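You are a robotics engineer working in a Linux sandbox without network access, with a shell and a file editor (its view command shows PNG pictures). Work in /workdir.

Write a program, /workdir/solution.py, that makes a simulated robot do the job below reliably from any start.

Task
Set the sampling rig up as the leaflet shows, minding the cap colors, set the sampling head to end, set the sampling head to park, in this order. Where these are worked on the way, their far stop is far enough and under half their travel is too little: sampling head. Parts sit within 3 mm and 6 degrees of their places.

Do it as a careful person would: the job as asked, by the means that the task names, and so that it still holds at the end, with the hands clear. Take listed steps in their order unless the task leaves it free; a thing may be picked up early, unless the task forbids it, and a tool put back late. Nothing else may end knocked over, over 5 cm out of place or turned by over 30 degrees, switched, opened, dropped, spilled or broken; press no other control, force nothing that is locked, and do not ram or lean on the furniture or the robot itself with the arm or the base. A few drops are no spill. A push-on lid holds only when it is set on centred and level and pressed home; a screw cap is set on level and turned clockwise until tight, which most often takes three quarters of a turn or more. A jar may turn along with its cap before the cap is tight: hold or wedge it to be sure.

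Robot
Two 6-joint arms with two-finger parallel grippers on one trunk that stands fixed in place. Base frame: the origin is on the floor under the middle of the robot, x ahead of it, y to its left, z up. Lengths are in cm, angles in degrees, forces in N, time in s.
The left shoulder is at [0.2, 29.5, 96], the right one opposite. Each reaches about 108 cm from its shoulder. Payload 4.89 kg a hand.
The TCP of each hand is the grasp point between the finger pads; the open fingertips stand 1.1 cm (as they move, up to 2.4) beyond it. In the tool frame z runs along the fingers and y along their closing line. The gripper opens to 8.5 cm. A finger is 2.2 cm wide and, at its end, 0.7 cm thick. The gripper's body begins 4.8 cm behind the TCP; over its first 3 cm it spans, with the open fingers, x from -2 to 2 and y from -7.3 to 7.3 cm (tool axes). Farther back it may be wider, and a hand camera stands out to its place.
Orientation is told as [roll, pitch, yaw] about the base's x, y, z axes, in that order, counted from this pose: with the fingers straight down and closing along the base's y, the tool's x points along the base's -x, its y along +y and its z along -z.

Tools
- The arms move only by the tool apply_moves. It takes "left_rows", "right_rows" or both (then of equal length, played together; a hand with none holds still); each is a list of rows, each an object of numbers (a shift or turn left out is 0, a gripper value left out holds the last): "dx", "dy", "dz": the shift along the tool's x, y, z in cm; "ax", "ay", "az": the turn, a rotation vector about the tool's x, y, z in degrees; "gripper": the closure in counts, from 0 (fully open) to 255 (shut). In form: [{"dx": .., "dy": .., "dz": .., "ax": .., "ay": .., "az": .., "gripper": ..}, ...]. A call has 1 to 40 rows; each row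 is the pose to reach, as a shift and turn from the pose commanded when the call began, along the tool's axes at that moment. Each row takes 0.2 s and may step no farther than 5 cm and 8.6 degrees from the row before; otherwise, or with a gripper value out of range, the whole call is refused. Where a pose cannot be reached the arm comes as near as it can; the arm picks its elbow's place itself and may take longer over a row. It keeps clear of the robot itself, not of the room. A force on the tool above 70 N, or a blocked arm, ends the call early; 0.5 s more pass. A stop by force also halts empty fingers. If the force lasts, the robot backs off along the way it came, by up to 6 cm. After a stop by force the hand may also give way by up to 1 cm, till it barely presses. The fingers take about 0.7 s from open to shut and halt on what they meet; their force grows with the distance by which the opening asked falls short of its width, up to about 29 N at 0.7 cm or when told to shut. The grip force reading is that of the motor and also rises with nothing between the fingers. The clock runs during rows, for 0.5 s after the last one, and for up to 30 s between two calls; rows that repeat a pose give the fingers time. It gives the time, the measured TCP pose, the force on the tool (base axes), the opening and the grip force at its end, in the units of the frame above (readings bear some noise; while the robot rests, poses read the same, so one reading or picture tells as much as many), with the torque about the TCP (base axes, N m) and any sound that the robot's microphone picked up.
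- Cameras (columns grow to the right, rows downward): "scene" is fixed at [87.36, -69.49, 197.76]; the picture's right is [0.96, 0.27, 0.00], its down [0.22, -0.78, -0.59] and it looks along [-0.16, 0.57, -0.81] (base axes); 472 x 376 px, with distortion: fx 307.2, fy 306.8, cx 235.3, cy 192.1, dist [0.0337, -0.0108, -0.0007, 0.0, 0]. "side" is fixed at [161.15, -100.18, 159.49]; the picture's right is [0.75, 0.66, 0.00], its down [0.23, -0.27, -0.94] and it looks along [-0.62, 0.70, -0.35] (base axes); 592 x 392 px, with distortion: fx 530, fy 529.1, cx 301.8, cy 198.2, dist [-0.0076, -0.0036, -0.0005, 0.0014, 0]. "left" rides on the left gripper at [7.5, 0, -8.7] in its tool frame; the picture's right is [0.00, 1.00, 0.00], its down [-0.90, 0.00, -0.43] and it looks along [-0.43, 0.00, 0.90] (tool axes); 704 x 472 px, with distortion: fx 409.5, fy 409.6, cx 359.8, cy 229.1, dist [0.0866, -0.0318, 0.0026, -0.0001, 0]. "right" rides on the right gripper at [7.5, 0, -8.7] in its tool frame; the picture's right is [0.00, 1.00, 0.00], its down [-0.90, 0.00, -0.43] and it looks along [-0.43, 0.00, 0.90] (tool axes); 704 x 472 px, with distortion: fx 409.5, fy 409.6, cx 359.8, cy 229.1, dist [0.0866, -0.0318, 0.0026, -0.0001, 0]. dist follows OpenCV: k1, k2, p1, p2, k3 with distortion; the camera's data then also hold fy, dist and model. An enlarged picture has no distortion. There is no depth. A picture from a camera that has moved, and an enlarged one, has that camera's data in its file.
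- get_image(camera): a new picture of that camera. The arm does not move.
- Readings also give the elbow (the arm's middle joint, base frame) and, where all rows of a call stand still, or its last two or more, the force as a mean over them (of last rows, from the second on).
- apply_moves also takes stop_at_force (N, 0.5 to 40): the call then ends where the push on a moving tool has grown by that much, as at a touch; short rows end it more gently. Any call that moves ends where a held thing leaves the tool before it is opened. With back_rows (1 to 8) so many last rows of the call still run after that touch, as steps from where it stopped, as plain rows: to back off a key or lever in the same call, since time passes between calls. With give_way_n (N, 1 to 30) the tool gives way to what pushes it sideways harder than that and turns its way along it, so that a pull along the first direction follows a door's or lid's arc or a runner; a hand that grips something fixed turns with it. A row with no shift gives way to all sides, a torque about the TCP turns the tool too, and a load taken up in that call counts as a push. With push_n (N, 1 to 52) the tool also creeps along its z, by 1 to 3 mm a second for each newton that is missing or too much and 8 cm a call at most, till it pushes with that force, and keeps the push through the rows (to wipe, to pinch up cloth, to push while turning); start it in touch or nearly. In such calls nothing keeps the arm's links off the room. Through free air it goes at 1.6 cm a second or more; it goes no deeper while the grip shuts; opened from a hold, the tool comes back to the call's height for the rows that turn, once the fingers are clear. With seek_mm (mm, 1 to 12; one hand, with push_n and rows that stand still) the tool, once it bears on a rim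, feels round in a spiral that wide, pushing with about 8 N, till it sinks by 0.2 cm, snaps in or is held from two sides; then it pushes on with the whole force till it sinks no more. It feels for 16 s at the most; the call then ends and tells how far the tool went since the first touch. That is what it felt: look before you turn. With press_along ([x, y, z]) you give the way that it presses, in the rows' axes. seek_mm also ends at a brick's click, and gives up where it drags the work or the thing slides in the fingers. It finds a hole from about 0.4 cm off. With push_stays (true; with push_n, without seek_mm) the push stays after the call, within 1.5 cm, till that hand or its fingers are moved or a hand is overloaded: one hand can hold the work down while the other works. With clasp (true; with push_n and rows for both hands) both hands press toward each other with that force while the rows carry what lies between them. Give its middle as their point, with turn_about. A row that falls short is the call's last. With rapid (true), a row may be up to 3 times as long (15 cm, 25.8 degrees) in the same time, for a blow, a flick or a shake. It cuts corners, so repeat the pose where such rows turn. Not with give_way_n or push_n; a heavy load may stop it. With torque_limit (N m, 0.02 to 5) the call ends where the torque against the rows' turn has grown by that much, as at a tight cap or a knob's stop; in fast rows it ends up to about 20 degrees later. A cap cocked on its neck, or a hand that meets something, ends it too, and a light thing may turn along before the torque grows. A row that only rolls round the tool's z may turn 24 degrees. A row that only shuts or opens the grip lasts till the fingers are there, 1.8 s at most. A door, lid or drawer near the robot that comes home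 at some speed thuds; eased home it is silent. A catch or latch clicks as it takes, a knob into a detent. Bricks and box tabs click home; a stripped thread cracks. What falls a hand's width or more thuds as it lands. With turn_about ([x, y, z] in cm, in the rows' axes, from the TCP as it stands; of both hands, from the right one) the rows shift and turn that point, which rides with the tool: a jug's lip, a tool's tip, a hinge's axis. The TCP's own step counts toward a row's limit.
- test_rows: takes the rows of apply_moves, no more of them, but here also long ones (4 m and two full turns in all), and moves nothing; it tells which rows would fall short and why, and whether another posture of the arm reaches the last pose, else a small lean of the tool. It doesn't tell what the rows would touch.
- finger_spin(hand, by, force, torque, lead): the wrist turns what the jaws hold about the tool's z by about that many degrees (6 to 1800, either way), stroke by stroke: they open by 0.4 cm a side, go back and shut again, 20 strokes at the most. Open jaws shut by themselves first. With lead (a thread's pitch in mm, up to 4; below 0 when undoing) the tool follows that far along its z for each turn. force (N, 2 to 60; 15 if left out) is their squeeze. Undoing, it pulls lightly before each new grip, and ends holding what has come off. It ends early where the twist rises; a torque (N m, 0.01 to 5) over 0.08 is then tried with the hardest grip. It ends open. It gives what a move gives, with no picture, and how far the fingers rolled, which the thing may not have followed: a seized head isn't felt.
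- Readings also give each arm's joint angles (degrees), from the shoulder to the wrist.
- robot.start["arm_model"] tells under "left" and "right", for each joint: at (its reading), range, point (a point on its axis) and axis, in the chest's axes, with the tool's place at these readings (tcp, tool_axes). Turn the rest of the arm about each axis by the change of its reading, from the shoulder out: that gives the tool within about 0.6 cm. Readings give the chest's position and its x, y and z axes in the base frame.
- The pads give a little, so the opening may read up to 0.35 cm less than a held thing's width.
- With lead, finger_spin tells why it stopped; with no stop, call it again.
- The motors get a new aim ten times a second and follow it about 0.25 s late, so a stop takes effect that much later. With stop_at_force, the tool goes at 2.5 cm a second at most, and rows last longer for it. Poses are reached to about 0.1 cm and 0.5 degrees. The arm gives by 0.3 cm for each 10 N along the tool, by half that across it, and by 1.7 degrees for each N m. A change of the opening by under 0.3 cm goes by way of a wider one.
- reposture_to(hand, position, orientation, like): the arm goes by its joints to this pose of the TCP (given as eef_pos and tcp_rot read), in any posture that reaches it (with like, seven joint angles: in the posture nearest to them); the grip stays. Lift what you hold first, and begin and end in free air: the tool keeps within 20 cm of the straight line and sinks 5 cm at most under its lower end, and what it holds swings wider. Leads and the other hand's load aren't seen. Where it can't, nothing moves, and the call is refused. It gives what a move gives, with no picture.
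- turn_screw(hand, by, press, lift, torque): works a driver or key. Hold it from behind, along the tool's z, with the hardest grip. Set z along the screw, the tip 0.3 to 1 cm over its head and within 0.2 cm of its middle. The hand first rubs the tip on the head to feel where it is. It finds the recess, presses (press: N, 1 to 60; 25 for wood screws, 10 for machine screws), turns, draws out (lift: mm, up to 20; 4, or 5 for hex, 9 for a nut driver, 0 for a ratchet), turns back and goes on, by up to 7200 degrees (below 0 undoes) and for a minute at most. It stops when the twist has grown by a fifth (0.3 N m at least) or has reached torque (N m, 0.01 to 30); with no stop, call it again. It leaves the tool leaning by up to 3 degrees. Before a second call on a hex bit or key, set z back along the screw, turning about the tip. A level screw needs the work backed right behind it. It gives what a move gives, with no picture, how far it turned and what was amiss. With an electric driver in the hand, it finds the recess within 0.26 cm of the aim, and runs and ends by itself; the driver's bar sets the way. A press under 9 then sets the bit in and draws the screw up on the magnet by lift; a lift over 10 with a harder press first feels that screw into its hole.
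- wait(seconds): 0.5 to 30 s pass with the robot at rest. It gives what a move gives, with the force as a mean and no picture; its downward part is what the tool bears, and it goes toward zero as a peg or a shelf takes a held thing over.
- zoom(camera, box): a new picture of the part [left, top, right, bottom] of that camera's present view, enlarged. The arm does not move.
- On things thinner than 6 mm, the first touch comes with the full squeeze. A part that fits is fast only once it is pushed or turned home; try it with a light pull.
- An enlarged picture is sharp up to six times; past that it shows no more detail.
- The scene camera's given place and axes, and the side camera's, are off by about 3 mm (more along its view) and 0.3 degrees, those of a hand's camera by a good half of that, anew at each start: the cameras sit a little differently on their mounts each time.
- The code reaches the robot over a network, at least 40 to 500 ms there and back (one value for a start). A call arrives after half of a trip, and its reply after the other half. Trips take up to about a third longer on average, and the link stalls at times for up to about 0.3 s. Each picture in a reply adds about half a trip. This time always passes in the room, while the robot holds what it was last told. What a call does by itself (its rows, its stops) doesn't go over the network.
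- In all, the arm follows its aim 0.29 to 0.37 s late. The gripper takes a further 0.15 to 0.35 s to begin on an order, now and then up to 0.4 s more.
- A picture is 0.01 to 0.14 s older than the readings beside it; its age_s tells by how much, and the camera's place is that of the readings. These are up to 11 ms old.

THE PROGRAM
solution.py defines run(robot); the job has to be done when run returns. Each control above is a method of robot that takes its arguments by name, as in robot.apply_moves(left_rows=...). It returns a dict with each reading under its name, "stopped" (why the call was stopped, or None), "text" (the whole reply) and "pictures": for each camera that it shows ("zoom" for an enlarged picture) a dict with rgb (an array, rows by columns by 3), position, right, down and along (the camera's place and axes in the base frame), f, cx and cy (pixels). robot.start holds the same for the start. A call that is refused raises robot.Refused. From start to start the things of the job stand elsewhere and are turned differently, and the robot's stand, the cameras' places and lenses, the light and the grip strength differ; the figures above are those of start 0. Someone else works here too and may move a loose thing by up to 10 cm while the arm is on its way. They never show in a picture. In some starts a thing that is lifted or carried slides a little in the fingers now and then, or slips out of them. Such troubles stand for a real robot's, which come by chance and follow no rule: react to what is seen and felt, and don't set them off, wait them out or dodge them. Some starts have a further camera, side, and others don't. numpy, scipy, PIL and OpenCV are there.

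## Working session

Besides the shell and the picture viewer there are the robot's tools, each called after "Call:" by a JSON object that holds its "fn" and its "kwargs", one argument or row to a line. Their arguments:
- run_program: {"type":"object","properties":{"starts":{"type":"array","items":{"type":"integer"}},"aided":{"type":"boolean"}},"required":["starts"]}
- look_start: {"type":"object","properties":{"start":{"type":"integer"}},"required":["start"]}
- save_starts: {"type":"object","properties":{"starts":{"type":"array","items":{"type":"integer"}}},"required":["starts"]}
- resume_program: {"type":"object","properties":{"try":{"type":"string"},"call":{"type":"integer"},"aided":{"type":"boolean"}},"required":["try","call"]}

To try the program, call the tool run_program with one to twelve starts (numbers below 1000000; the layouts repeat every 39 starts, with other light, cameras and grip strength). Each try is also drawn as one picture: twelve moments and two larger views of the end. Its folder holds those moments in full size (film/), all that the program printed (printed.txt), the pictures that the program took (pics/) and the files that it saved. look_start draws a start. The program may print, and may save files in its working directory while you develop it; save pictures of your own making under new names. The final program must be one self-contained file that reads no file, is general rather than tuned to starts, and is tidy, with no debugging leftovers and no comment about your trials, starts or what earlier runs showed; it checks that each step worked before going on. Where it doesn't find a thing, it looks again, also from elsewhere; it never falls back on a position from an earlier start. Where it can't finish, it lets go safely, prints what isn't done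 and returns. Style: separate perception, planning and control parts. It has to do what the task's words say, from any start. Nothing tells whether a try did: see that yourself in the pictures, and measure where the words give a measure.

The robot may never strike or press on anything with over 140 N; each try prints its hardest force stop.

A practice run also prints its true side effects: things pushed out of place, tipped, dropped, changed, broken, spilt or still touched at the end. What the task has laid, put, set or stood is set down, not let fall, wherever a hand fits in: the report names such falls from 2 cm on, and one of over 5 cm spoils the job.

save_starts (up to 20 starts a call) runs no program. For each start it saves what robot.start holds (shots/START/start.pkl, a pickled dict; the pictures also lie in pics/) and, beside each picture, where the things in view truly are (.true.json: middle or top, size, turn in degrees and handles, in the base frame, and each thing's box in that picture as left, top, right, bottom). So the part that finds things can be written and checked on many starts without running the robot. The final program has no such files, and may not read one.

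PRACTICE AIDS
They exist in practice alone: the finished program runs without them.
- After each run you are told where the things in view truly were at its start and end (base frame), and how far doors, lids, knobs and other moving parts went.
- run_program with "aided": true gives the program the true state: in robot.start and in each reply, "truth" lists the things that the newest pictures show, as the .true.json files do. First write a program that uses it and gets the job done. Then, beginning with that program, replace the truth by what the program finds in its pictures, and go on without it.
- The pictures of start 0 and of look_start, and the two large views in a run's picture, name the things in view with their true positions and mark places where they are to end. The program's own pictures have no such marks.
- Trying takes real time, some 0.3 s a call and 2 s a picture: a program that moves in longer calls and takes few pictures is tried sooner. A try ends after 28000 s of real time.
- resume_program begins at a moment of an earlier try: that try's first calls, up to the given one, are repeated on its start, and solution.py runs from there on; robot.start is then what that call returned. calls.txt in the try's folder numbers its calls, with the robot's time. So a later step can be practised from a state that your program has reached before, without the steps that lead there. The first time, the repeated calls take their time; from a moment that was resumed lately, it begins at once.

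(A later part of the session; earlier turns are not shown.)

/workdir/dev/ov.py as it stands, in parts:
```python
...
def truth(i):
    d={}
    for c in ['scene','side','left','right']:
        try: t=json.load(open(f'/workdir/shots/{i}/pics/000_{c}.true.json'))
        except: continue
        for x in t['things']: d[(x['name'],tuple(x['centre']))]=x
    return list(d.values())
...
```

```bash
cd /workdir; cat src/f_routes.py src/h_arm.py dev/collect.py; cat data/train0.txt
```

```text
from c_views import *  # build: drop

# =====================================================================================
# Planning: free space, routes and viewpoints
# =====================================================================================


def carry_balls(T, balls):
    centres = apply(T, balls[:, :3])
    return np.concatenate([centres, np.broadcast_to(balls[:, 3:], centres.shape[:-1] + (1,))], axis=-1)


def clearance(balls, solids, far=6.0):
    """For each set of balls (..., n, 4): its least distance from the solids, or far if that is more."""
    shape, balls = balls.shape[:-2], balls.reshape(-1, *balls.shape[-2:])
    least = np.full(len(balls), far)
    if not len(balls):
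        return least.reshape(shape)
    for start in range(0, balls.shape[1], 24):
        centres, radii = balls[:, start:start + 24, :3], balls[:, start:start + 24, 3]
        middle = centres.mean(axis=1)
        extent = (np.linalg.norm(centres - middle[:, None], axis=-1) + radii).max(axis=1)
        for solid in solids:
            near = np.flatnonzero(solid.distance(middle) - extent < least)
            if len(near):
                least[near] = np.minimum(least[near], (solid.distance(centres[near]) - radii[near]).min(axis=1))
    return least.reshape(shape)


def line(a, b, step=1.5, turn_step=5.0):
    """Poses along the straight way from a to b, both included."""
    twist = turn_of(b[:3, :3] @ a[:3, :3].T)
    count = int(np.ceil(max(np.linalg.norm(b[:3, 3] - a[:3, 3]) / step, np.linalg.norm(twist) / turn_step, 1)))
    share = np.linspace(0, 1, count + 1)[:, None]
    return pose(a[:3, 3] * (1 - share) + b[:3, 3] * share, turn(share * twist) @ a[:3, :3])


@dataclass
class Space:
    """What one arm has to keep clear of: solids, and the other arm as balls. load: balls of what it holds."""
    kinematics: Kinematics
    solids: list
    other_arm: np.ndarray
    gap: float = FULL_GAP
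    load: np.ndarray = field(default_factory=lambda: np.zeros((0, 4)))

    def arm_room(self, T):
        """Room that the arm's links have at tool poses T (< 0: out of reach or too near something)."""
        _, chain, room = self.kinematics.solve(T)
        ok = room > 0
        links = link_balls(chain[ok])
        moving = np.concatenate([links, carry_balls(T[ok], ROUGH_HAND)], axis=-2)
        apart = np.full(len(links), 6.0)
        for ball in self.other_arm:
            gaps = np.linalg.norm(moving[..., :3] - ball[:3], axis=-1) - moving[..., 3] - ball[3]
            apart = np.minimum(apart, gaps.min(axis=-1, initial=6.0))
        room[ok] = np.minimum(room[ok], np.minimum(clearance(links, self.solids) - 0.7, apart - 3.0))
        return room

    def hand_room(self, T, far=6.0):
        return clearance(carry_balls(T, np.vstack([hand_balls(self.gap), self.load])), self.solids, far)

    def allows(self, path, margin):
        """Whether a path keeps the margin, which may taper to the room there is at its two ends."""
        q = self.kinematics.solve(path)[0]
        arm = self.arm_room(path)
        if np.abs(np.diff(q, axis=0)).max(initial=0) > 30 or arm.min() < min(0.0, arm[0] - 0.2):
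            return False
        hand = self.hand_room(path, margin)
        run = np.concatenate([[0], np.cumsum(np.linalg.norm(np.diff(path[:, :3, 3], axis=0), axis=1))])
        taper = np.minimum(hand[0] + 0.2 * np.maximum(run - 5, 0), hand[-1] + 0.2 * np.maximum(run[-1] - run - 5, 0))
        return bool(np.all(hand >= np.minimum(margin, taper - 0.1) - 1e-6))

    def swing(self, a, b):
        """Poses from a to b with all joints moving evenly."""
        qa, qb = self.kinematics.solve(np.stack([a, b]))[0]
        path = self.kinematics.forward(np.linspace(qa, qb, int(np.abs(qb - qa)[:3].sum() / 1.5 + np.abs(qb - qa).max() / 4) + 2))
        path[0], path[-1] = a, b
        return path

    def ways_out(self, T, height):
        """Poses at least this high to which the tool can rise from T, straight up or drawing back toward the shoulder."""
        rise = max(height - T[2, 3], 0.0)
        inward = unit((self.kinematics.base - T[:3, 3]) * [1, 1, 0])
        for back in (0, 5, 10, 16):
            top = shifted(T, rise * UP + back * inward)
            if self.kinematics.solve(top)[2] > 0:
                knee = shifted(T, min(rise, 3.0) * UP)
                return np.concatenate([line(T, knee), line(knee, top)[1:]]) if back else line(T, top)
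        return None

    def route(self, a, b, floor, margin=1.5):
        """A free path between two tool poses, as low as may be; None if there is none."""
        tried = set()
        for height in floor + np.array([0, 9, 12, 16, 21, 26, 31, 37, 44]):
            key = (max(height, a[2, 3]), max(height, b[2, 3]))
            rise, fall = self.ways_out(a, height), self.ways_out(b, height)
            if key in tried or rise is None or fall is None:
                continue
            tried.add(key)
            for middle in (line(rise[-1], fall[-1]), self.swing(rise[-1], fall[-1])):
                path = np.concatenate([rise, middle[1:], fall[-2::-1]])
                if self.allows(path, margin):
                    return path
        return self.detour(a, b, floor, margin)

    def detour(self, a, b, floor, margin):
        """A free path by way of a pose drawn in toward the shoulder."""
        for height, reach in itertools.product((12, 22, 32, 40), (42, 52, 34)):
            rise, fall = self.ways_out(a, floor + height), self.ways_out(b, floor + height)
            if rise is None or fall is None:
                continue
            legs = [rise]
            for end in (rise[-1], fall[-1]):
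                out = unit((end[:3, 3] - self.kinematics.base) * [1, 1, 0])
                drawn_in = pose(self.kinematics.base * [1, 1, 0] + reach * out + (floor + 36) * UP,
                                frame_along((0, 0, 0), -UP, end[:3, 0])[:3, :3])
                legs.append(self.swing(legs[-1][-1], drawn_in)[1:])
            path = np.concatenate(legs + [self.swing(legs[-1][-1], fall[-1])[1:], fall[-2::-1]])
            if self.allows(path, margin):
                return path
        return None


def tool_poses_facing(target, distances, tilts, azimuths, rolls=(0,)):
    """Tool poses whose camera faces the target, tilted from straight down toward each azimuth."""
    distance, tilt, azimuth, roll = np.array(list(itertools.product(distances, tilts, azimuths, rolls)), float).T
    R = (turn(azimuth[:, None] * UP) @ turn(tilt[:, None] * [0, -1, 0]) @ turn([180, 0, 0]) @ turn([0, 0, -90])
         @ turn(roll[:, None] * UP))
    return pose(target - distance[:, None] * R[:, :, 2], R) @ inverse(CAMERA_MOUNT)


def hidden(eyes, points, solids):
    """For each eye, the share of the points that the solids hide."""
    eyes, points = np.atleast_2d(eyes), np.atleast_2d(points)
    toward = unit(eyes[:, None] - points[None])
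    steps = np.concatenate([np.arange(0.5, 8, 0.6), np.arange(8, 30, 1.2)])
    probes = points[None, :, None] + toward[:, :, None] * steps[:, None]
    return (clearance(np.concatenate([probes, np.zeros(probes.shape[:-1] + (1,))], axis=-1), solids, 0.2) < 0.1).mean(axis=1)
from f_routes import *  # build: drop

# =====================================================================================
# Control: one arm
# =====================================================================================


class Trouble(Exception):
    """A step that did not work out."""


class Arm:
    """Moves one hand along given poses and keeps track of where it is."""

    def __init__(self, robot, side):
        self.robot, self.side = robot, side
        self.kinematics = Kinematics(robot.start, side)
        self.mount_error = np.zeros(6)
        self.note(robot.start)
        self.aim = self.T

    def note(self, reply):
        side = self.side
        tilt = Rotation.from_euler("xyz", reply[f"{side}_tcp_rot"], degrees=True).as_matrix()
        self.T = pose(reply[f"{side}_eef_pos"], tilt @ TOOL_DOWN)
        self.gap = reply[f"{side}_finger_gap"]
        self.grip_force = reply[f"{side}_grasp_force"]
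        self.force = np.array(reply.get(f"{side}_mean force", reply[f"{side}_wrist_force"]), float)
        self.joints = np.array(reply[f"{side}_joint angles"], float)[self.kinematics.joints]
        self.stopped = reply["stopped"]

    def balls(self):
        return np.vstack([link_balls(self.kinematics.solve(self.T)[1]), carry_balls(self.T, ROUGH_HAND)])

    def command(self, poses, gap=None, **options):
        """One call of apply_moves through the poses. Tells whether it ran to its end."""
        local = inverse(self.aim) @ np.asarray(poses)
        rows = [dict(zip(("dx", "dy", "dz", "ax", "ay", "az"), map(float, [*T[:3, 3], *turn_of(T[:3, :3])])))
                for T in local]
        if gap is not None:
            rows[0]["gripper"] = int(np.clip(round(255 * (1 - gap / FULL_GAP)), 0, 255))
        self.note(self.robot.apply_moves(**{f"{self.side}_rows": rows}, **options))
        error = inverse(poses[-1]) @ self.T
        step = np.concatenate([error[:3, 3], turn_of(error[:3, :3])])
        astray = np.linalg.norm(step[:3]) > 0.6 or np.linalg.norm(step[3:]) > 2.0
        self.aim = self.T if self.stopped or astray else nudged(poses[-1], 0.3 * step)
        return not (self.stopped or astray)

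    def follow(self, path, pace=1.0, gap=None):
        """Runs along a path, easing in and out, and lets the arm settle."""
        path = np.concatenate([self.aim[None], path[1:]])
        turns = Rotation.from_matrix(path[:, :3, :3])
        effort = np.maximum(np.linalg.norm(np.diff(path[:, :3, 3], axis=0), axis=1) / 4.0,
                            np.degrees((turns[1:] * turns[:-1].inv()).magnitude()) / 7.5)
        run = np.concatenate([[0], np.cumsum(effort + 1e-9)]) / pace
        ramp = np.array([0.25, 0.6])
        strides = np.concatenate([ramp, np.ones(max(int(np.ceil(run[-1] - 2 * ramp.sum())), 0)), ramp[::-1]])
        at = np.minimum(np.cumsum(strides) / strides.sum() * run[-1], run[-1])
        poses = pose(np.column_stack([np.interp(at, run, path[:, k, 3]) for k in range(3)]),
                     Slerp(run, turns)(at).as_matrix())
        poses = np.concatenate([poses, poses[-1:]])
        while len(poses):
            swung = np.linalg.norm(turn_of(self.aim[:3, :3].T @ poses[:, :3, :3]), axis=1) > 160
            count = min(40, int(np.argmax(swung)) if swung.any() else len(poses))
            if not self.command(poses[:count], gap):
                raise Trouble(f"the {self.side} arm was held up on its way ({self.stopped or 'it fell short'})")
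            poses, gap = poses[count:], None

    def set_gap(self, gap):
        self.command([self.aim] * 3, gap)

    def picture(self, target=None, width=None):
        """A picture from this hand; with a target, enlarged so that it spans that width (cm) there."""
        if target is None:
            view = View(self.robot.get_image(camera=self.side)["pictures"][self.side], self.side)
        else:
            whole = View(self.robot.start["pictures"][self.side])
            whole.T = nudged(self.T @ CAMERA_MOUNT, self.mount_error)
            half = whole.size / 2 * np.clip(width * whole.scale_at(target) / whole.size[0], 1 / 6, 0.95)
            middle = np.clip(whole.project(target), half, whole.size - half)
            edges = [int(round(v)) for v in (*(middle - half), *(middle + half))]
            view = View(self.robot.zoom(camera=self.side, box=edges)["pictures"]["zoom"], self.side)
        view.T = nudged(view.reported, self.mount_error)
        view.tool, view.gap = view.reported @ inverse(CAMERA_MOUNT), self.gap
        return view
from h_arm import *  # build: drop
import pickle, time, traceback


def truth_world(things):
    by = {}
    for t in things:
        by.setdefault(t["name"], []).append(t)
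    st, sy, hd = by["sampling rig stage"][0], by["sampling syringe"][0], by["sampling head"][0]
    stage = pose([*st["centre"][:2], 92.1], turn([0, 0, st["yaw"] + 90]))
    R = turn([0, 0, sy["yaw"] + 90])
    board = pose(np.array([*sy["centre"][:2], 90.7]) + R @ [-6.6, 8.8, 0], R)
    head = stage @ pose([0, HEAD_PARK, 16.0])
    solids = list(ROBOT_SOLIDS) + [s.carried(stage) for s in [PLATE] + GANTRY] + [s.carried(head) for s in HEAD_SOLIDS]
    solids += [s.carried(board) for s in BENCH + [SLEEVE, cylinder("syr", 1.2, (0, 14), (6.6, -8.8)), box("parts", (-15, 20), (-26, 14), (0, 7))]]
    solids += [s.carried(board @ LEAFLET_BY_BOARD) for s in LEAFLET_SOLIDS]
    return stage, board, head, solids


def run(robot):
    log, known = [], {}
    rng = np.random.default_rng(int(abs(robot.start["right_eef_pos"][0] * 1000 + robot.start["left_wrist_force"][0] * 10 + robot.start["pictures"]["scene"]["f"] * 100)))
    arms = {s: Arm(robot, s) for s in ("left", "right")}
    homes = {s: a.T for s, a in arms.items()}

    class Spy:
        def __getattr__(self, name):
            def call(**kw):
                r = getattr(robot, name)(**kw)
                if name in ("zoom", "get_image"):
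                    Spy.last = r
                    for t in r.get("truth", []):
                        if "rinse" not in t["name"]:
                            known[t["name"]] = t
                return r
            return call if name != "start" else robot.start
    for a in arms.values():
        a.robot = Spy()
    for t in robot.start["truth"]:
        known[t["name"]] = t

    def shot(arm, tag, target=None, width=None):
        arm.picture(target, width)
        pic = dict(list(Spy.last["pictures"].values())[0])
        pic["png"] = cv2.imencode(".png", pic.pop("rgb"))[1]
        log.append(dict(tag=tag, side=arm.side, pic=pic, truth=Spy.last["truth"], gap=arm.gap, tool=arm.T))
        return Spy.last["truth"]

    def space(arm, solids):
        return Space(arm.kinematics, solids, arms[OTHER[arm.side]].balls(), arm.gap)

    def go(arm, T, solids):
        path = space(arm, solids).route(arm.aim, T, 92.0, 2.5)
        if path is None:
            return False
        arm.follow(path)
        q = arm.kinematics.solve(arm.T)[0]
        if np.abs(q - arm.joints).max() > 5:
            print("POSTURE", arm.side, q.round(), arm.joints.round())
        return True

    def visit(arm, solids, tag, target, distances, tilts, rolls=(-25, 0, 25), occluders=()):
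        for _ in range(6):
            d, t = rng.uniform(*distances), rng.uniform(*tilts)
            C = tool_poses_facing(target, [d], [t], np.arange(0, 360, 15) + rng.uniform(0, 15), rolls)
            sp = space(arm, solids)
            C = C[sp.arm_room(C) > 0.5]
            C = C[sp.hand_room(C) > 3]
            if len(C) and occluders:
                C = C[hidden((C @ CAMERA_MOUNT)[:, :3, 3], target, occluders) < 0.5]
            if not len(C):
                continue
            cost = np.abs(arm.kinematics.solve(C)[0] - arm.joints).max(axis=1) + rng.uniform(0, 120, len(C))
            for T in C[np.argsort(cost)[:3]]:
                if go(arm, T, solids):
                    return shot(arm, tag)
        pass

    try:
        things = []
        for side, arm in arms.items():
            out = (arm.T[:3, 3] - arm.kinematics.base) * [1, 1, 0]
            if np.linalg.norm(out) < 33:
                pass
                arm.follow(line(arm.aim, shifted(arm.aim, 33 * unit(out) - out)))
                homes[side] = arm.T
        for side, arm in arms.items():
            for az in ((-30, 5) if side == "right" else (5, 45)):
                eye = (homes[side] @ CAMERA_MOUNT)[:3, 3] + [8, 0, 0]
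                target = heading(az) * 72 + [0, 0, 91]
                d = target - eye
                T = tool_poses_facing(target, [np.linalg.norm(d)], [angle_between(d, -UP)], [azimuth_of(d)])[0]
                if go(arm, T, ROBOT_SOLIDS):
                    things += shot(arm, "overview")
                else:
                    print("no overview", side, az)
            go(arm, homes[side], ROBOT_SOLIDS)
        stage, board, head, solids = truth_world(list(known.values()))
        tall = [s for s in solids if s.name in ("gantry", "head", "leaflet")]
        parts = {(t["name"], tuple(t["centre"])): t for t in things + robot.start["truth"] if any(w in t["name"] for w in ("vial", "cup", "block", "syringe"))}
        for side, arm in arms.items():
            out = unit((homes[side][:3, 3] - arm.kinematics.base) * [1, 1, 0])
            rest = pose(arm.kinematics.base * [1, 1, 0] + 38 * heading(55 if side == "left" else -55) + 134 * UP, homes[side][:3, :3])
            homes[side] = rest
            go(arm, rest, solids)
        near = "left" if board[1, 3] > 10 else "right"
        for side, arm in arms.items():
            for k, (dist, tilt) in enumerate((((34, 42), (0, 25)), ((22, 28), (0, 20)), ((24, 32), (35, 55)), ((24, 32), (35, 55)))):
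                visit(arm, solids, "stage", apply(stage, [-3, rng.uniform(-10, -2), 0]), dist, tilt, occluders=tall)
            if side == "left":
                for tilt in ((0, 15), (30, 45)):
                    if visit(arm, solids, "head", apply(head, [0, 0, 1]), (20, 28), tilt, occluders=[s for s in tall if s.name == "leaflet"]) is not None:
                        pass
                leaf = board @ LEAFLET_BY_BOARD
                target = apply(leaf, [19, -5, 0])
                C = tool_poses_facing(target, [30, 36, 44, 52], [60, 50, 40], azimuth_of(leaf[:3, 0]) + np.array([0, 15, -15, 30, -30, 45]))
                sp = space(arm, solids)
                ok = (sp.arm_room(C) > 0.5) & (sp.hand_room(C) > 3)
                d = (C @ CAMERA_MOUNT)[:, :3, 3] - target
                cost = np.linalg.norm(d, axis=1) + 0.5 * angle_between(d, leaf[:3, 2])
                for T in C[ok][np.argsort(cost[ok])[:5]]:
                    if go(arm, T, solids):
                        shot(arm, "leaflet")
                        shot(arm, "leaflet zoom", target, 18)
                        break
                else:
                    print("no leaflet view")
            if side == near:
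                for y, tilt in ((-9, (0, 12)), (-9, (25, 35)), (14, (0, 15)), (14, (25, 35))):
                    seen = visit(arm, solids, "survey", apply(board, [1, y, 0]), (34, 42), tilt, occluders=tall)
                    parts.update({(t["name"], tuple(t["centre"])): t for t in seen or [] if any(w in t["name"] for w in ("vial", "cup", "block", "syringe"))})
                todo = list(parts.values())
                todo += [t for t in todo if t["tilt"] > 3]
                todo = [todo[i] for i in rng.permutation(len(todo))][:13]
                todo.sort(key=lambda t: apply(inverse(board), t["centre"])[1])
                for t in todo:
                    target = np.array(t["centre"]) + rng.normal(0, 1, 3) + (4 * UP if "syringe" in t["name"] else 0)
                    if visit(arm, solids, "part", target, (17, 34), (0, 62), occluders=tall) is not None and rng.random() < 0.6:
                        shot(arm, "part zoom", target, rng.uniform(18, 28))
            go(arm, homes[side], solids)
    except Exception:
        traceback.print_exc()
    pickle.dump(log, open("log.pkl", "wb"))
    print(len(log), "pictures", round(time.process_time()), "s cpu")
84179 weights
50 8 0.9817
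500 88 0.541
1000 177 0.3943
1500 270 0.3255
2000 359 0.3078
2500 444 0.2738
3000 528 0.2584
3500 619 0.2355
4000 715 0.2132
4500 808 0.1907
5000 902 0.1875
5500 988 0.1692
6000 1082 0.1552
```

```bash
cd /workdir; cat dev/gt.py dev/label.py dev/train.py dev/prep.py dev/data.py dev/ov.py dev/pack.py dev/t6.py dev/build.py
```

```text
import sys,os; sys.path[:0]=['/workdir/src','/workdir/dev']
from data import *
from d_rig import *
from show import sheet
np.set_printoptions(precision=2,suppress=True,linewidth=170)
def kind_of(name):
    if 'screening' in name: return name.split('-')[0]+' vial'
    for k,w in (('rinse vial','rinse'),('cream cup','cream wash'),('orange cup','orange waste'),('block','five-well'),('syringe','sampling syringe')):
        if w in name: return k
def views_of(r,tags=None):
    L=load(r); cal=pickle.load(open('data/'+os.path.basename(r)+'.cal','rb')); V=[]
    for l in L:
        if 'pic' not in l or (tags and l['tag'] not in tags): continue
        v=View(l['pic'],l['side'],l['gap']); v.T=nudged(v.reported,cal['mounts'][l['side']]); v.tag=l['tag']; v.truth=l['truth']; v.gap=l['gap']; v.pic=l['pic']
        v.tool=v.reported@inverse(CAMERA_MOUNT); V.append(v)
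    return V,cal
def hull_of(kind): return np.vstack([s.corners() for s in KINDS[kind].sections])
def true_parts(V):
    """static scene: list of (kind,T,tilt)"""
    groups=[]
    for v in V:
        for t in v.truth:
            k=kind_of(t['name'])
            if not k: continue
            for g in groups:
                if g[0]==k and np.linalg.norm(np.subtract(g[1]['centre'],t['centre']))<.6: break
            else: g=[k,t,[]]; groups.append(g)
            if 'box' in t and v.f>500 or 'box' in t and v.tag in('part','survey'): g[2].append((v,t['box']))
    out=[]
    for k,t,obs in groups:
        h=KINDS[k].height; c=np.array(t['centre'],float); R0=turn([0,0,t['yaw']+90])
        def P(az): R=turn(t['tilt']*heading(az+90))@R0; return pose(c-h/2*R[:,2],R)
        az=0
        if t['tilt']>1:
            H=hull_of(k); AZ=np.arange(0,360,2.); E=np.zeros(len(AZ))
            for v,b in obs:
                if not v.inside(v.project(c),30): continue
                for i,a in enumerate(AZ):
                    uv=v.project(apply(P(a),H),v.reported)+.5; e=(np.r_[uv.min(0),uv.max(0)]-b)/v.scale_at(c); E[i]+=np.minimum(e**2,.3).sum()
            az=AZ[np.argmin(E)]
        out.append(dict(kind=k,T=P(az),tilt=t['tilt'],az=az,truth=t,n=len(obs)))
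    return out
def draw(v,im,corners,col=(0,255,0),S=1,off=(0,0)):
    uv=(v.project(corners)-off+.5)*S-.5; cv2.polylines(im,[np.round(cv2.convexHull(uv.astype('f4'))*16).astype(int)],True,col,1,cv2.LINE_AA,4)
def crop(v,c,half,size=300,solids=(),extra=()):
    s=v.scale_at(c); S=size/(2*half*s); off=v.project(c)-half*s
    M=np.array([[S,0,(-off[0]+.5)*S-.5],[0,S,(-off[1]+.5)*S-.5]]); im=cv2.warpAffine(v.rgb[:,:,::-1].copy(),M,(size,size),flags=cv2.INTER_CUBIC)
    for s in solids: draw(v,im,s.corners(),S=S,off=off)
    for e in extra: draw(v,im,e,(255,0,255),S=S,off=off)
    return im
if __name__=='__main__':
    ims=[];lab=[]
    for r in sys.argv[1:]:
        V,cal=views_of(r,('part','part zoom','survey')); 
        for p in true_parts(V):
            if p['tilt']<=1: continue
            c=np.array(p['truth']['centre']); W=[v for v in V if v.inside(v.project(c),60)]; W.sort(key=lambda v:-v.scale_at(c))
            print(r[-7:],p['kind'],p['tilt'],p['az'],p['truth']['yaw'],p['n'],end=' | ')
            for v in W[:1]:
                ims.append(crop(v,c,KINDS[p['kind']].width*.5+3 if p['kind']!='block' else 9,220,[s.carried(p['T']) for s in KINDS[p['kind']].sections],[apply(p['T'],circle(.5,KINDS[p['kind']].height))])); lab.append(r[-2:]+' '+p['kind'])
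    cv2.imwrite('v/a.png',sheet(ims,8,220,220,False,lab))
from gt import *
IGN=255
def scene_solids(stage,board,travel=0.):
    head=stage@pose([0,HEAD_PARK-travel,HEAD_HEIGHT])
    thin=[box('g',(7,9),(-22.5,22.5),(13.8,16.1))]+GANTRY[1:]
    return [s.carried(stage) for s in [PLATE]+thin+RINGS+STOPS]+[s.carried(head) for s in HEAD_SOLIDS]+[s.carried(board) for s in [BOARD,SLEEVE]+BOARD_RACKS]+[s.carried(board@LEAFLET_BY_BOARD) for s in LEAFLET_SOLIDS[:1]]
def render(v,items,unknown=()):
    H,W=v.rgb.shape[:2]; lab=np.zeros((H,W),'u1'); Z=np.full((H,W),np.inf,'f4')
    rays=v.rays(np.stack(np.meshgrid(np.arange(W),np.arange(H)),-1))
    for s,c in items:
        C=s.corners(); z=(C-v.eye)@v.T[:3,2]
        if z.max()<1: continue
        uv=v.project(C); a=np.clip(np.floor(uv.min(0)-1),0,[W,H]).astype(int); b=np.clip(np.ceil(uv.max(0)+2),0,[W,H]).astype(int)
        if z.min()<1: a,b=(0,0),(W,H)
        sl=np.s_[a[1]:b[1],a[0]:b[0]]
        if c==0:
            m=lab[sl]>0
            if not m.any(): continue
            t=np.full(m.shape,np.inf); t[m]=s.entry(v.eye,rays[sl][m])
        else:
            if rays[sl].size==0: continue
            t=s.entry(v.eye,rays[sl])
        m=t<Z[sl]; Z[sl][m]=t[m]; lab[sl][m]=c
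    for c,r in unknown:
        d=c-v.eye; m=(rays@d>0)&(d@d-(rays@d)**2<r*r); lab[m]=IGN
    f=v.fingers
    if v.gap>7: f=cv2.dilate(f.astype('u1'),np.ones((int(5*v.f/409),)*2,'u1'))>0
    lab[f&(lab>0)]=IGN
    return lab
def items_of(parts): return [(s.carried(T),CLASSES.index(s.name)) for k,T in parts for s in KINDS[k].sections]
PAL=np.array([(0,0,0),(0,0,255),(0,255,255),(0,255,0),(255,0,0),(255,255,255),(0,140,140),(255,0,255),(255,200,100),(150,220,255),(0,120,255),(120,0,120),(180,180,180),(80,80,255),(100,255,180),(255,120,200),(200,255,0),(0,0,160),(128,255,128)]+[(90,90,90)]*237,'u1')
def overlay(rgb,lab,a=.45):
    im=rgb[:,:,::-1].copy(); m=lab>0; im[m]=(im[m]*(1-a)+PAL[lab[m]]*a).astype('u1'); return im
def save(name,v,lab,scale):
    cv2.imwrite(f'data/set/{name}_{scale:.1f}.png',np.dstack([v.rgb,lab]),[cv2.IMWRITE_PNG_COMPRESSION,1])
if __name__=='__main__':
    os.makedirs('data/set',exist_ok=True); ims=[]
    for r in sys.argv[1:]:
        n=os.path.basename(r)
        for f in glob.glob(f'data/set/{n}_*'): os.remove(f)
        V,cal=views_of(r,('part','part zoom','survey','stage','head')); d=cal['stage'][:3,3]-cal['true_stage'][:3,3]
        P=true_parts(V); board=shifted(cal['true_board'],d)
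        if os.path.exists(f'data/{n}.parts'): parts=pickle.load(open(f'data/{n}.parts','rb')); unk=[]
        else:
            parts=[(p['kind'],shifted(p['T'],d)) for p in P if p['tilt']<=1]
            unk=[(np.array(p['truth']['centre']),np.hypot(*p['truth']['size'][::2])/2+.2) for p in P if p['tilt']>1]
        assert len(P)==11,(r,len(P))
        items=items_of(parts)+[(box('plug',(13.3,14.5),(-13.7,-10.9),(0,.65)).carried(board),CLASSES.index('plug'))]+[(s,0) for s in scene_solids(cal['stage'],board)]
        for i,v in enumerate(V):
            lab=render(v,items,unk); ok=(lab>0)&(lab<IGN)
            if ok.sum()<1500 and i%3: continue
            seen=[v.scale_at(apply(T,[0,0,2.])) for k,T in parts if v.inside(v.project(apply(T,[0,0,2.])))]
            save(f'{n}_{i}',v,lab,np.median(seen) if seen else v.f/30)
            if i%4==3 and len(ims)<9: ims.append(overlay(v.rgb,lab))
    cv2.imwrite('v/a.png',sheet(ims,3,600,402))
import os
os.environ['OPENBLAS_NUM_THREADS']='1'
import sys,glob,time,pickle,ctypes,numpy as np,cv2,multiprocessing as mp
cv2.setNumThreads(0)
lib=ctypes.CDLL(glob.glob(os.path.dirname(np.__file__)+'/../numpy.libs/libscipy_openblas*')[0]); G=lib.scipy_cblas_sgemm64_
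i64,f32,vp=ctypes.c_int64,ctypes.c_float,ctypes.c_void_p
G.argtypes=[ctypes.c_int]*3+[i64]*3+[f32,vp,i64,vp,i64,f32,vp,i64]; G.restype=None
F=np.float32; NC=19
def gemm(ta,M,N,K,a,lda,b,ldb,beta,c,ldc): G(101,112 if ta else 111,111,M,N,K,1.,a,lda,b,ldb,beta,c,ldc)
# activations: (B,H+2,W+2,C) with zero border
def zb(y): y[:,0]=0;y[:,-1]=0;y[:,:,0]=0;y[:,:,-1]=0; return y
CH=384
def conv(x,w,y):  # y += conv(x)
    B,H,W,C=x.shape; D=w.shape[-1]; n0=W+1; n1=B*H*W-W-1; X,Y,Wp=x.ctypes.data,y.ctypes.data,w.ctypes.data
    for s in range(n0,n1,3*CH):
        e=min(s+3*CH,n1)
        for p in range(3):
            M=(e-s-p+2)//3
            if M<=0: continue
            for dy in range(3): gemm(0,M,D,3*C,X+4*C*(s+p+(dy-1)*W-1),3*C,Wp+4*dy*3*C*D,D,1.,Y+4*D*(s+p),3*D)
    return zb(y)
def convw(x,g):
    B,H,W,C=x.shape; D=g.shape[-1]; n0=W+1; n1=B*H*W-W-1; dw=np.zeros((3,3,C,D),F); X,Y,Wp=x.ctypes.data,g.ctypes.data,dw.ctypes.data
    for s in range(n0,n1,3*CH):
        e=min(s+3*CH,n1)
        for p in range(3):
            M=(e-s-p+2)//3
            if M<=0: continue
            for dy in range(3): gemm(1,3*C,D,M,X+4*C*(s+p+(dy-1)*W-1),3*C,Y+4*D*(s+p),3*D,1.,Wp+4*dy*3*C*D,D)
    return dw
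def pad(x):
    B,H,W,C=x.shape; y=np.empty((B,H+2,W+2,C),F); y[:,1:-1,1:-1]=x; return zb(y)
def s2d(x):
    B,H,W,C=x.shape; return x.reshape(B,H//2,2,W//2,2*C).transpose(0,1,3,2,4).reshape(B,H//2,W//2,4*C)
def d2s(x):
    B,H,W,C=x.shape; return x.reshape(B,H,W,2,C//2).transpose(0,1,3,2,4).reshape(B,2*H,2*W,C//4)
def mm(x,w): return (x.reshape(-1,x.shape[-1])@w).reshape(x.shape[:-1]+(w.shape[-1],))
def tm(x,g): return x.reshape(-1,x.shape[-1]).T@g.reshape(-1,g.shape[-1])
def csum(g): g=g.reshape(-1,g.shape[-1]); return np.ones(len(g),F)@g
# layers: down = fold 2x2 + 1x1; conv = 3x3; up = 1x1 + unfold + skip
LAYERS=[('down',3,16),('conv',16,16),('down',16,32),('conv',32,32),('down',32,32),('conv',32,32),('down',32,32),('conv',32,32),('conv',32,32),
        ('up',32,32),('conv',32,32),('up',32,32),('conv',32,32),('up',32,16),('conv',16,32),('out',32,NC)]
def init(rng):
    P=[]
    for k,a,b in LAYERS:
        if k=='down': w=rng.normal(0,(2/(4*a))**.5,(4*a,b))
        elif k=='conv': w=rng.normal(0,((.5 if a==b else 2)/(9*a))**.5,(3,3,a,b))
        elif k=='up': w=np.tile(rng.normal(0,(.5/a)**.5,(a,b)),(1,4))
        else: w=rng.normal(0,.02,(a,b))
        bb=np.zeros(w.shape[-1])
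        if k=='out': bb[0]=3
        P+=[w.astype(F),bb.astype(F)]
    return P
def forward(P,x):
    x=pad(x); T=[]; skips=[]
    for i,(k,a,b) in enumerate(LAYERS):
        w,bb=P[2*i],P[2*i+1]
        if k=='down':
            skips.append(x); u=s2d(x[:,1:-1,1:-1]); y=mm(u,w); y+=bb; y=pad(np.maximum(y,0,out=y)); T.append((u,y))
        elif k=='conv':
            y=x+bb if a==b else np.broadcast_to(bb,x.shape[:3]+(b,)).copy(); conv(x,w,y); np.maximum(y,0,out=y); T.append((x,y))
        elif k=='up':
            u=np.ascontiguousarray(x[:,1:-1,1:-1]); y=mm(u,w); y+=bb; y=pad(d2s(y)); y+=skips.pop(); T.append((u,y))
        else:
            u=x; y=(w.T@u.reshape(-1,a).T+bb[:,None]); T.append((u,y))
        x=y
    return x,T
def backward(P,T,g):
    D=[None]*len(P); sk=[]
    for i in range(len(LAYERS)-1,-1,-1):
        k,a,b=LAYERS[i]; w=P[2*i]; u,y=T[i]
        if k=='out': D[2*i]=(g@u.reshape(-1,a)).T; D[2*i+1]=g.sum(1); g=(g.T@w.T).reshape(u.shape)
        elif k=='conv':
            g*=y>0; D[2*i]=convw(u,g); D[2*i+1]=csum(g)
            g=conv(g,np.ascontiguousarray(w[::-1,::-1].transpose(0,1,3,2)),g.copy() if a==b else np.zeros(u.shape,F))
        elif k=='up':
            sk.append(g); h=s2d(g[:,1:-1,1:-1]); D[2*i]=tm(u,h); D[2*i+1]=csum(h); g=pad(mm(h,w.T))
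        else:
            g*=y>0; h=np.ascontiguousarray(g[:,1:-1,1:-1]); D[2*i]=tm(u,h); D[2*i+1]=csum(h)
            if i: g=pad(d2s(mm(h,w.T))); g+=sk.pop()
    return D
def norm(rgb,ref): return (np.sqrt(rgb/ref)-.7)*4
def ref_of(rgb): return float(np.percentile(rgb[::4,::4],85))+10
def load_set(files):
    mem=np.lib.format.open_memmap('/workdir/data/mem.npy','w+','u1',(len(files),474,704,4)); meta=[]; rng=np.random.default_rng(0)
    for i,f in enumerate(files):
        im=cv2.imread(f,cv2.IMREAD_UNCHANGED); h,w=min(im.shape[0],474),min(im.shape[1],704); mem[i,:h,:w]=im[:h,:w]; mem[i,h:,:,3]=255; mem[i,:,w:,3]=255
        lab=mem[i,:,:,3]; pts={}
        for c in np.unique(lab):
            if 0<c<255:
                p=np.argwhere(lab==c)
                if len(p)>25: pts[int(c)]=p[rng.integers(len(p),size=24)][:,::-1].astype('i2')
        meta.append((float(f[:-4].split('_')[-1]),ref_of(im[...,:3]),pts))
    mem.flush(); return mem,meta
S=128
WEIGHT=np.array([0,1,1,1,1,1.6,3,1.5,2,1.5,.8,.5,1.5,1,1,.3,.7,.3,.4])
def crop(mem,meta,by,rng,hard):
    u=rng.random()
    if u<.12: i=rng.integers(len(meta)); c=rng.random(2)*[704,472]
    elif u<.27 and hard: i,c=hard[rng.integers(len(hard))]; c=c+rng.normal(0,10,2)
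    else:
        k=rng.choice(NC,p=by['p']); i=by[k][rng.integers(len(by[k]))]; c=meta[i][2][k][rng.integers(24)]+rng.normal(0,14,2)
    sc,ref,_=meta[i]; s=np.exp(rng.normal(0,.22)); s=np.clip(s,9/sc,29/sc); s=min(s,1.5)
    a=rng.random()*2*np.pi; A=np.array([[np.cos(a),-np.sin(a)],[np.sin(a),np.cos(a)]])@np.diag([1 if rng.random()<.5 else -1,np.exp(rng.normal(0,.05))])/s
    r=int(S*.75/s)+3; c=np.clip(c,[30,30],[674,442]); x0,y0=max(int(c[0])-r,0),max(int(c[1])-r,0); src=np.array(mem[i,y0:int(c[1])+r,x0:int(c[0])+r])
    M=np.c_[A,c-[x0,y0]-A@[S/2,S/2]]; rgb=np.ascontiguousarray(src[...,:3])
    if s<.8: rgb=cv2.GaussianBlur(rgb,(0,0),.4/s)
    x=cv2.warpAffine(rgb,M,(S,S),flags=cv2.INTER_LINEAR|cv2.WARP_INVERSE_MAP,borderMode=cv2.BORDER_REPLICATE).astype(F)
    y=cv2.warpAffine(np.ascontiguousarray(src[...,3]),M,(S,S),flags=cv2.INTER_NEAREST|cv2.WARP_INVERSE_MAP,borderValue=255)
    u=rng.random()
    if u<.25: x=cv2.GaussianBlur(x,(0,0),rng.uniform(.4,1.1))
    elif u<.55: x+=(x-cv2.GaussianBlur(x,(0,0),.8))*F(rng.uniform(0,1.5))
    sat=np.exp(rng.normal(0,.13)); g=np.exp(rng.normal(0,.055,3)+rng.normal(0,.035)*np.array([1,0,-1]))*np.exp(rng.normal(0,.17))
    x=cv2.transform(x,(np.diag(g)@(sat*np.eye(3)+(1-sat)/3)/ref).astype(F))
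    if rng.random()<.6: n=np.empty_like(x); cv2.randn(n,(0,0,0),(rng.uniform(0,.02),)*3); x+=n
    x=cv2.pow(np.clip(x,1e-3,255/ref*rng.uniform(1,1.2),out=x),.5*np.exp(rng.normal(0,.1)))
    return (x-F(.7))*F(4),y,(i,M,x0,y0)
def grad(P,mem,meta,by,rng,B,hard):
    X,Y,I=zip(*[crop(mem,meta,by,rng,hard) for _ in range(B)]); X=np.array(X); Y=np.array(Y)
    z,T=forward(P,X); h=S//2
    z-=z.max(0); np.exp(z,out=z); z/=z.sum(0)
    Yp=np.full((B,h+2,h+2,4),255,'u1'); Yp[:,1:-1,1:-1]=s2d(Y[...,None]); Yp=Yp.reshape(-1,4)
    ok=np.flatnonzero(Yp.view('u4')[:,0]&0x80808080==0); L=Yp[ok].astype(np.intp); N=z.shape[1]
    fg=L.any(1); w=np.zeros(N,F); w[ok]=1/(B*h*h)
    zf=z.reshape(-1); idx=L*N+ok[:,None]; p=zf[idx]; nll=-np.log(p+1e-6).mean(1); loss=nll.sum()/(B*h*h)
    bad=np.zeros(N,F); bad[ok]=(nll>1.5)&~fg; bad=bad.reshape(B,h+2,h+2)
    for b in range(B):
        m=cv2.erode(bad[b],np.ones((3,3),'u1'))
        if m.sum()>3:
            q=np.argwhere(m>0); q=q[rng.integers(len(q))][::-1]*2-2; i,M,x0,y0=I[b]; hard.append((i,M@[*q,1]+[x0,y0])); del hard[:-400]
    for j in range(4): zf[idx[:,j]]-=.25
    z*=w
    return backward(P,T,z),loss
def ortho(g):
    x=g/(np.linalg.norm(g)+1e-9); t=x.shape[0]>x.shape[1]
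    if t: x=x.T
    for _ in range(5): a=x@x.T; x=3.4445*x+(-4.775*a+2.0315*a@a)@x
    return x.T if t else x
def worker(rank,P,mem,meta,by,buf,bar,steps,lr0,out):
    rng=np.random.default_rng(rank+int(time.time())); sizes=np.cumsum([0]+[p.size for p in P]); sh=np.frombuffer(buf,F).reshape(2,2,-1)
    m=[np.zeros_like(p) for p in P]; v=[np.zeros_like(p) for p in P]; t0=time.time(); acc=[]; hard=[]
    for t in range(1,steps+1):
        tot=0
        for _ in range(3):
            D,loss=grad(P,mem,meta,by,rng,2,hard); tot=tot+np.concatenate([d.ravel() for d in D]); acc.append(loss)
        sh[t%2,rank]=tot/3; bar.wait(); g=(sh[t%2,0]+sh[t%2,1])/2; n=np.linalg.norm(g); g*=min(1,1.5/n)
        lr=lr0*min(t/100,1,(1-t/steps)/.7+.01)
        for i,p in enumerate(P):
            d=g[sizes[i]:sizes[i+1]].reshape(p.shape); m[i]=.93*m[i]+.07*d
            if i%2==0 and 0<i<len(P)-2:
                u=(.93*m[i]+.07*d).reshape(-1,p.shape[-1]); p*=1-lr*.03; p-=F(lr*.2*max(u.shape)**.5)*ortho(u).reshape(p.shape)
            else: v[i]=.99*v[i]+.01*d*d; p-=F(lr)*m[i]/(1-.93**t)/(np.sqrt(v[i]/(1-.99**t))+1e-8)
        if rank==0 and (t%500==0 or t==50 or t==steps):
            print(t,round(time.time()-t0),round(float(np.mean(acc)),4),flush=True); acc=[]; pickle.dump(P,open(out,'wb'))
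if __name__=='__main__':
    steps,lr,out=int(sys.argv[1]),float(sys.argv[2]),sys.argv[3]
    P=pickle.load(open(sys.argv[4],'rb')) if len(sys.argv)>4 else init(np.random.default_rng(0)); print(sum(p.size for p in P),'weights')
    mem,meta=load_set(sorted(glob.glob('/workdir/data/set/*.png')))
    by={k:[i for i,m in enumerate(meta) if k in m[2]] for k in range(NC)}; p=WEIGHT*[len(by[k])>0 for k in range(NC)]; by['p']=p/p.sum()
    buf=mp.RawArray('f',4*sum(p.size for p in P)); bar=mp.Barrier(2)
    ps=[mp.Process(target=worker,args=(r,P,mem,meta,by,buf,bar,steps,lr,out)) for r in range(2)]
    [p.start() for p in ps]; [p.join() for p in ps]
import sys,os,time; sys.path[:0]=['/workdir/src','/workdir/dev']
from data import *
from collect import truth_world
from d_rig import *
np.set_printoptions(precision=2,suppress=True,linewidth=170)
def err(T,G):
    E=inverse(G)@T; return np.r_[T[:3,3]-G[:3,3],turn_of(E[:3,:3])[2]]
for r in sys.argv[1:]:
    out='data/'+os.path.basename(r)+'.cal'
    if os.path.exists(out): continue
    L=load(r)
    if len(L)<10: continue
    stage,board,head,solids=truth_world([t for l in L for t in l['truth']])
    V=[View(l['pic'],l['side']) for l in L if l['tag']=='overview']
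    T=find_stage(V); B=find_board(V,T)
    A=[View(l['pic'],l['side']) for l in L if l['tag'] in('stage','head','survey','overview','part')]
    g=fit_stage(A,T,(.6,.3,.15,.1),{'left':np.zeros(6),'right':np.zeros(6)})
    B2=fit_board(A,shifted(B,(g.T[2,3]-PLATE_HEIGHT-B[2,3])*UP),(.4,.2))
    print(r[5:],err(T,stage),err(B,board),'|',err(g.T,stage),err(B2,board),flush=True)
    pickle.dump(dict(stage=g.T,board=B2,mounts=g.mounts,true_stage=stage,true_board=board),open(out,'wb'))
import sys,pickle,cv2,numpy as np,glob
sys.path.insert(0,'/workdir/src'); sys.path.insert(0,'/workdir/dev')
def load(path):
    L=pickle.load(open(path if path.endswith('.pkl') else path+'/log.pkl','rb'))
    for l in L:
        if 'pic' in l and 'png' in l['pic']: l['pic']['rgb']=cv2.imdecode(l['pic'].pop('png'),1)
    return L
def start(i): return pickle.load(open(f'/workdir/shots/{i%39}/start.pkl','rb'))
if __name__=='__main__':
    from show import sheet
    L=[l for l in load(sys.argv[1]) if 'pic' in l]; idx=[int(a) for a in sys.argv[3:]] or range(len(L)); cols=int(sys.argv[2])
    w=1800//cols
    cv2.imwrite('/workdir/v/a.png',sheet([L[i]['pic']['rgb'][:,:,::-1] for i in idx],cols,w,w*472//704,labels=[f"{i} {L[i]['tag']}" for i in idx]))
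import json,glob,pickle,numpy as np,cv2
def truth(i):
    d={}
    for c in ['scene','side','left','right']:
        try: t=json.load(open(f'/workdir/shots/{i}/pics/000_{c}.true.json'))
        except: continue
        for x in t['things']: d[(x['name'],tuple(x['centre']))]=x
    return list(d.values())
if __name__=='__main__':
  for i in range(39):
    T=truth(i); s=pickle.load(open(f'shots/{i}/start.pkl','rb'))
    st=[x for x in T if 'stage' in x['name']][0]
    print(i,list(s['pictures']),st['centre'],st['yaw'],len(T),s['left_eef_pos'],s['right_eef_pos'],s['chest position'],[ (x['name'][:9],x['tilt']) for x in T if x.get('tilt',0)>0], [x['now'] for x in T if 'now' in x])
import sys,pickle,numpy as np,lzma,base64
P=pickle.load(open(sys.argv[1],'rb')); levels=int(sys.argv[2]) if len(sys.argv)>2 else 31; data=b''
for i,(w,b) in enumerate(zip(P[::2],P[1::2])):
    w=w.reshape(-1,w.shape[-1]); n=127 if w.size<1000 else levels
    sc=(np.abs(w).max(0)/n+1e-6).astype('f2'); data+=sc.tobytes()+b.astype('f2').tobytes()+np.clip(np.round(w/sc.astype('f4')),-127,127).astype('i1').tobytes()
t=base64.b85encode(lzma.compress(data,preset=9)).decode()
open('/workdir/src/z_weights.py','w').write('# '+'='*85+'\n# The weights of the network in classify\n# '+'='*85+'\n\nWEIGHTS = """\n'+'\n'.join(t[i:i+120] for i in range(0,len(t),120))+'\n"""\n')
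print(len(t),'chars')
from label import *
from e_parts import *
import time
ims=[]
for r in sys.argv[1:]:
    V,cal=views_of(r,('part','part zoom','survey'))
    for v in V[1::6][:3]:
        t=time.time(); label(v,v.eye+v.T[:3,2]*25); dt=time.time()-t
        lab=np.argmax(np.stack([class_map(v,[c]) for c in CLASSES]),0); ims.append(overlay(v.rgb,lab,.55))
print(dt)
cv2.imwrite('v/a.png',sheet(ims,3,600,402))
import sys,glob,os
def build(files,out='/workdir/solution.py'):
    parts=[]
    for f in files:
        lines=[l for l in open(f).read().split('\n') if '# build: drop' not in l]
        parts.append('\n'.join(lines).strip('\n'))
    open(out,'w').write('\n\n\n'.join(parts)+'\n')
if __name__=='__main__':
    extra=sys.argv[1:]
    build(sorted(glob.glob('/workdir/src/[a-z]_*.py'))+extra)
```

```bash
cd /workdir; sleep 5; ps aux | grep train | head -3; python3 dev/pack.py data/net0.pkl; python3 dev/data.py runs/009_start65 3 4 5 8 12 13 14 15 16 17; cat dev/show.py; python3 - <<'E'
import sys; sys.path.insert(0,'dev')
from ov import *
for t in truth(26): print({k:v for k,v in t.items() if k!='box'})
E
```

```text
agent     2922  0.0  0.0   4320  2696 ?        S    17:57   0:00 grep train
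74265 chars
import pickle,sys,cv2,numpy as np
def sheet(ims,cols=2,w=704,h=472,flip=True,labels=None):
    out=[]
    for k,im in enumerate(ims):
        im=im[::-1,::-1] if flip else im
        s=min(w/im.shape[1],h/im.shape[0]); im=cv2.resize(np.ascontiguousarray(im),None,fx=s,fy=s,interpolation=cv2.INTER_AREA if s<1 else cv2.INTER_CUBIC)
        c=np.zeros((h,w,3),np.uint8); c[:im.shape[0],:im.shape[1]]=im[:h,:w]
        if labels: cv2.putText(c,str(labels[k]),(4,16),0,.55,(0,255,255),2 if w>400 else 1)
        out.append(c)
    while len(out)%cols: out.append(np.zeros((h,w,3),np.uint8))
    return np.vstack([np.hstack(out[i:i+cols]) for i in range(0,len(out),cols)])
if __name__=='__main__':
    L=pickle.load(open(sys.argv[1],'rb'))
    idx=[int(a) for a in sys.argv[2:]] or range(len(L))
    print([(i,l['tag']) for i,l in enumerate(L)])
    cv2.imwrite('/workdir/v/a.png',sheet([L[i]['pic']['rgb'][:,:,::-1] for i in idx],labels=[L[i]['tag'] for i in idx]))
{'name': 'sampling rig stage', 'centre': [69.5, 17.5, 99.4], 'size': [46.0, 20.0, 17.5], 'yaw': -90.0, 'tilt': 0, 'foot_top_z': [90.7, 108.2]}
{'name': 'five-well block', 'centre': [60.7, -16.7, 92.6], 'size': [15.0, 4.0, 2.6], 'yaw': -90.0, 'tilt': 0, 'foot_top_z': [91.3, 93.9]}
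{'name': 'green-capped screening vial', 'centre': [80.4, -16.8, 93.0], 'size': [1.5, 1.5, 4.7], 'yaw': 157.0, 'tilt': 0, 'foot_top_z': [90.7, 95.4]}
{'name': 'white-capped screening vial', 'centre': [71.4, -38.2, 93.0], 'size': [1.5, 1.5, 4.7], 'yaw': 108.0, 'tilt': 0, 'foot_top_z': [90.7, 95.4]}
{'name': 'yellow-capped screening vial', 'centre': [65.6, -6.1, 92.6], 'size': [1.5, 1.5, 4.7], 'yaw': -13.0, 'tilt': 60, 'foot_top_z': [90.6, 94.7]}
{'name': 'red-capped screening vial', 'centre': [74.5, -6.3, 92.9], 'size': [1.5, 1.5, 4.7], 'yaw': 137.0, 'tilt': 50, 'foot_top_z': [90.6, 95.2]}
{'name': 'blue-capped screening vial', 'centre': [80.0, -26.0, 91.4], 'size': [1.5, 1.5, 4.7], 'yaw': -90.0, 'tilt': 90, 'foot_top_z': [90.4, 92.5]}
{'name': 'black-capped rinse vial', 'centre': [77.7, -37.2, 93.8], 'size': [2.8, 2.8, 6.2], 'yaw': -21.0, 'tilt': 0, 'foot_top_z': [90.7, 96.9]}
{'name': 'black-capped rinse vial', 'centre': [77.0, -33.1, 92.1], 'size': [2.8, 2.8, 6.2], 'yaw': 111.0, 'tilt': 90, 'foot_top_z': [90.1, 94.1]}
{'name': 'cream wash cup', 'centre': [67.2, -28.8, 93.4], 'size': [3.2, 3.2, 4.2], 'yaw': -157.0, 'tilt': 0, 'foot_top_z': [91.3, 95.5]}
{'name': 'orange waste cup', 'centre': [74.1, -22.0, 93.4], 'size': [3.2, 3.2, 4.2], 'yaw': -90.0, 'tilt': 0, 'foot_top_z': [91.3, 95.5]}
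{'name': 'sampling syringe', 'centre': [74.1, -28.3, 97.8], 'size': [2.2, 2.2, 12.7], 'yaw': -90.0, 'tilt': 0, 'foot_top_z': [91.5, 104.2]}
{'name': 'sampling head', 'centre': [70.2, 33.7, 106.9], 'handles': [[77.5, 33.7, 110.8]], 'moves': 'slides', 'axis': [0.0, -1.0, 0.0], 'now': -0.0, 'shut_open': [0.0, 32.4]}
```

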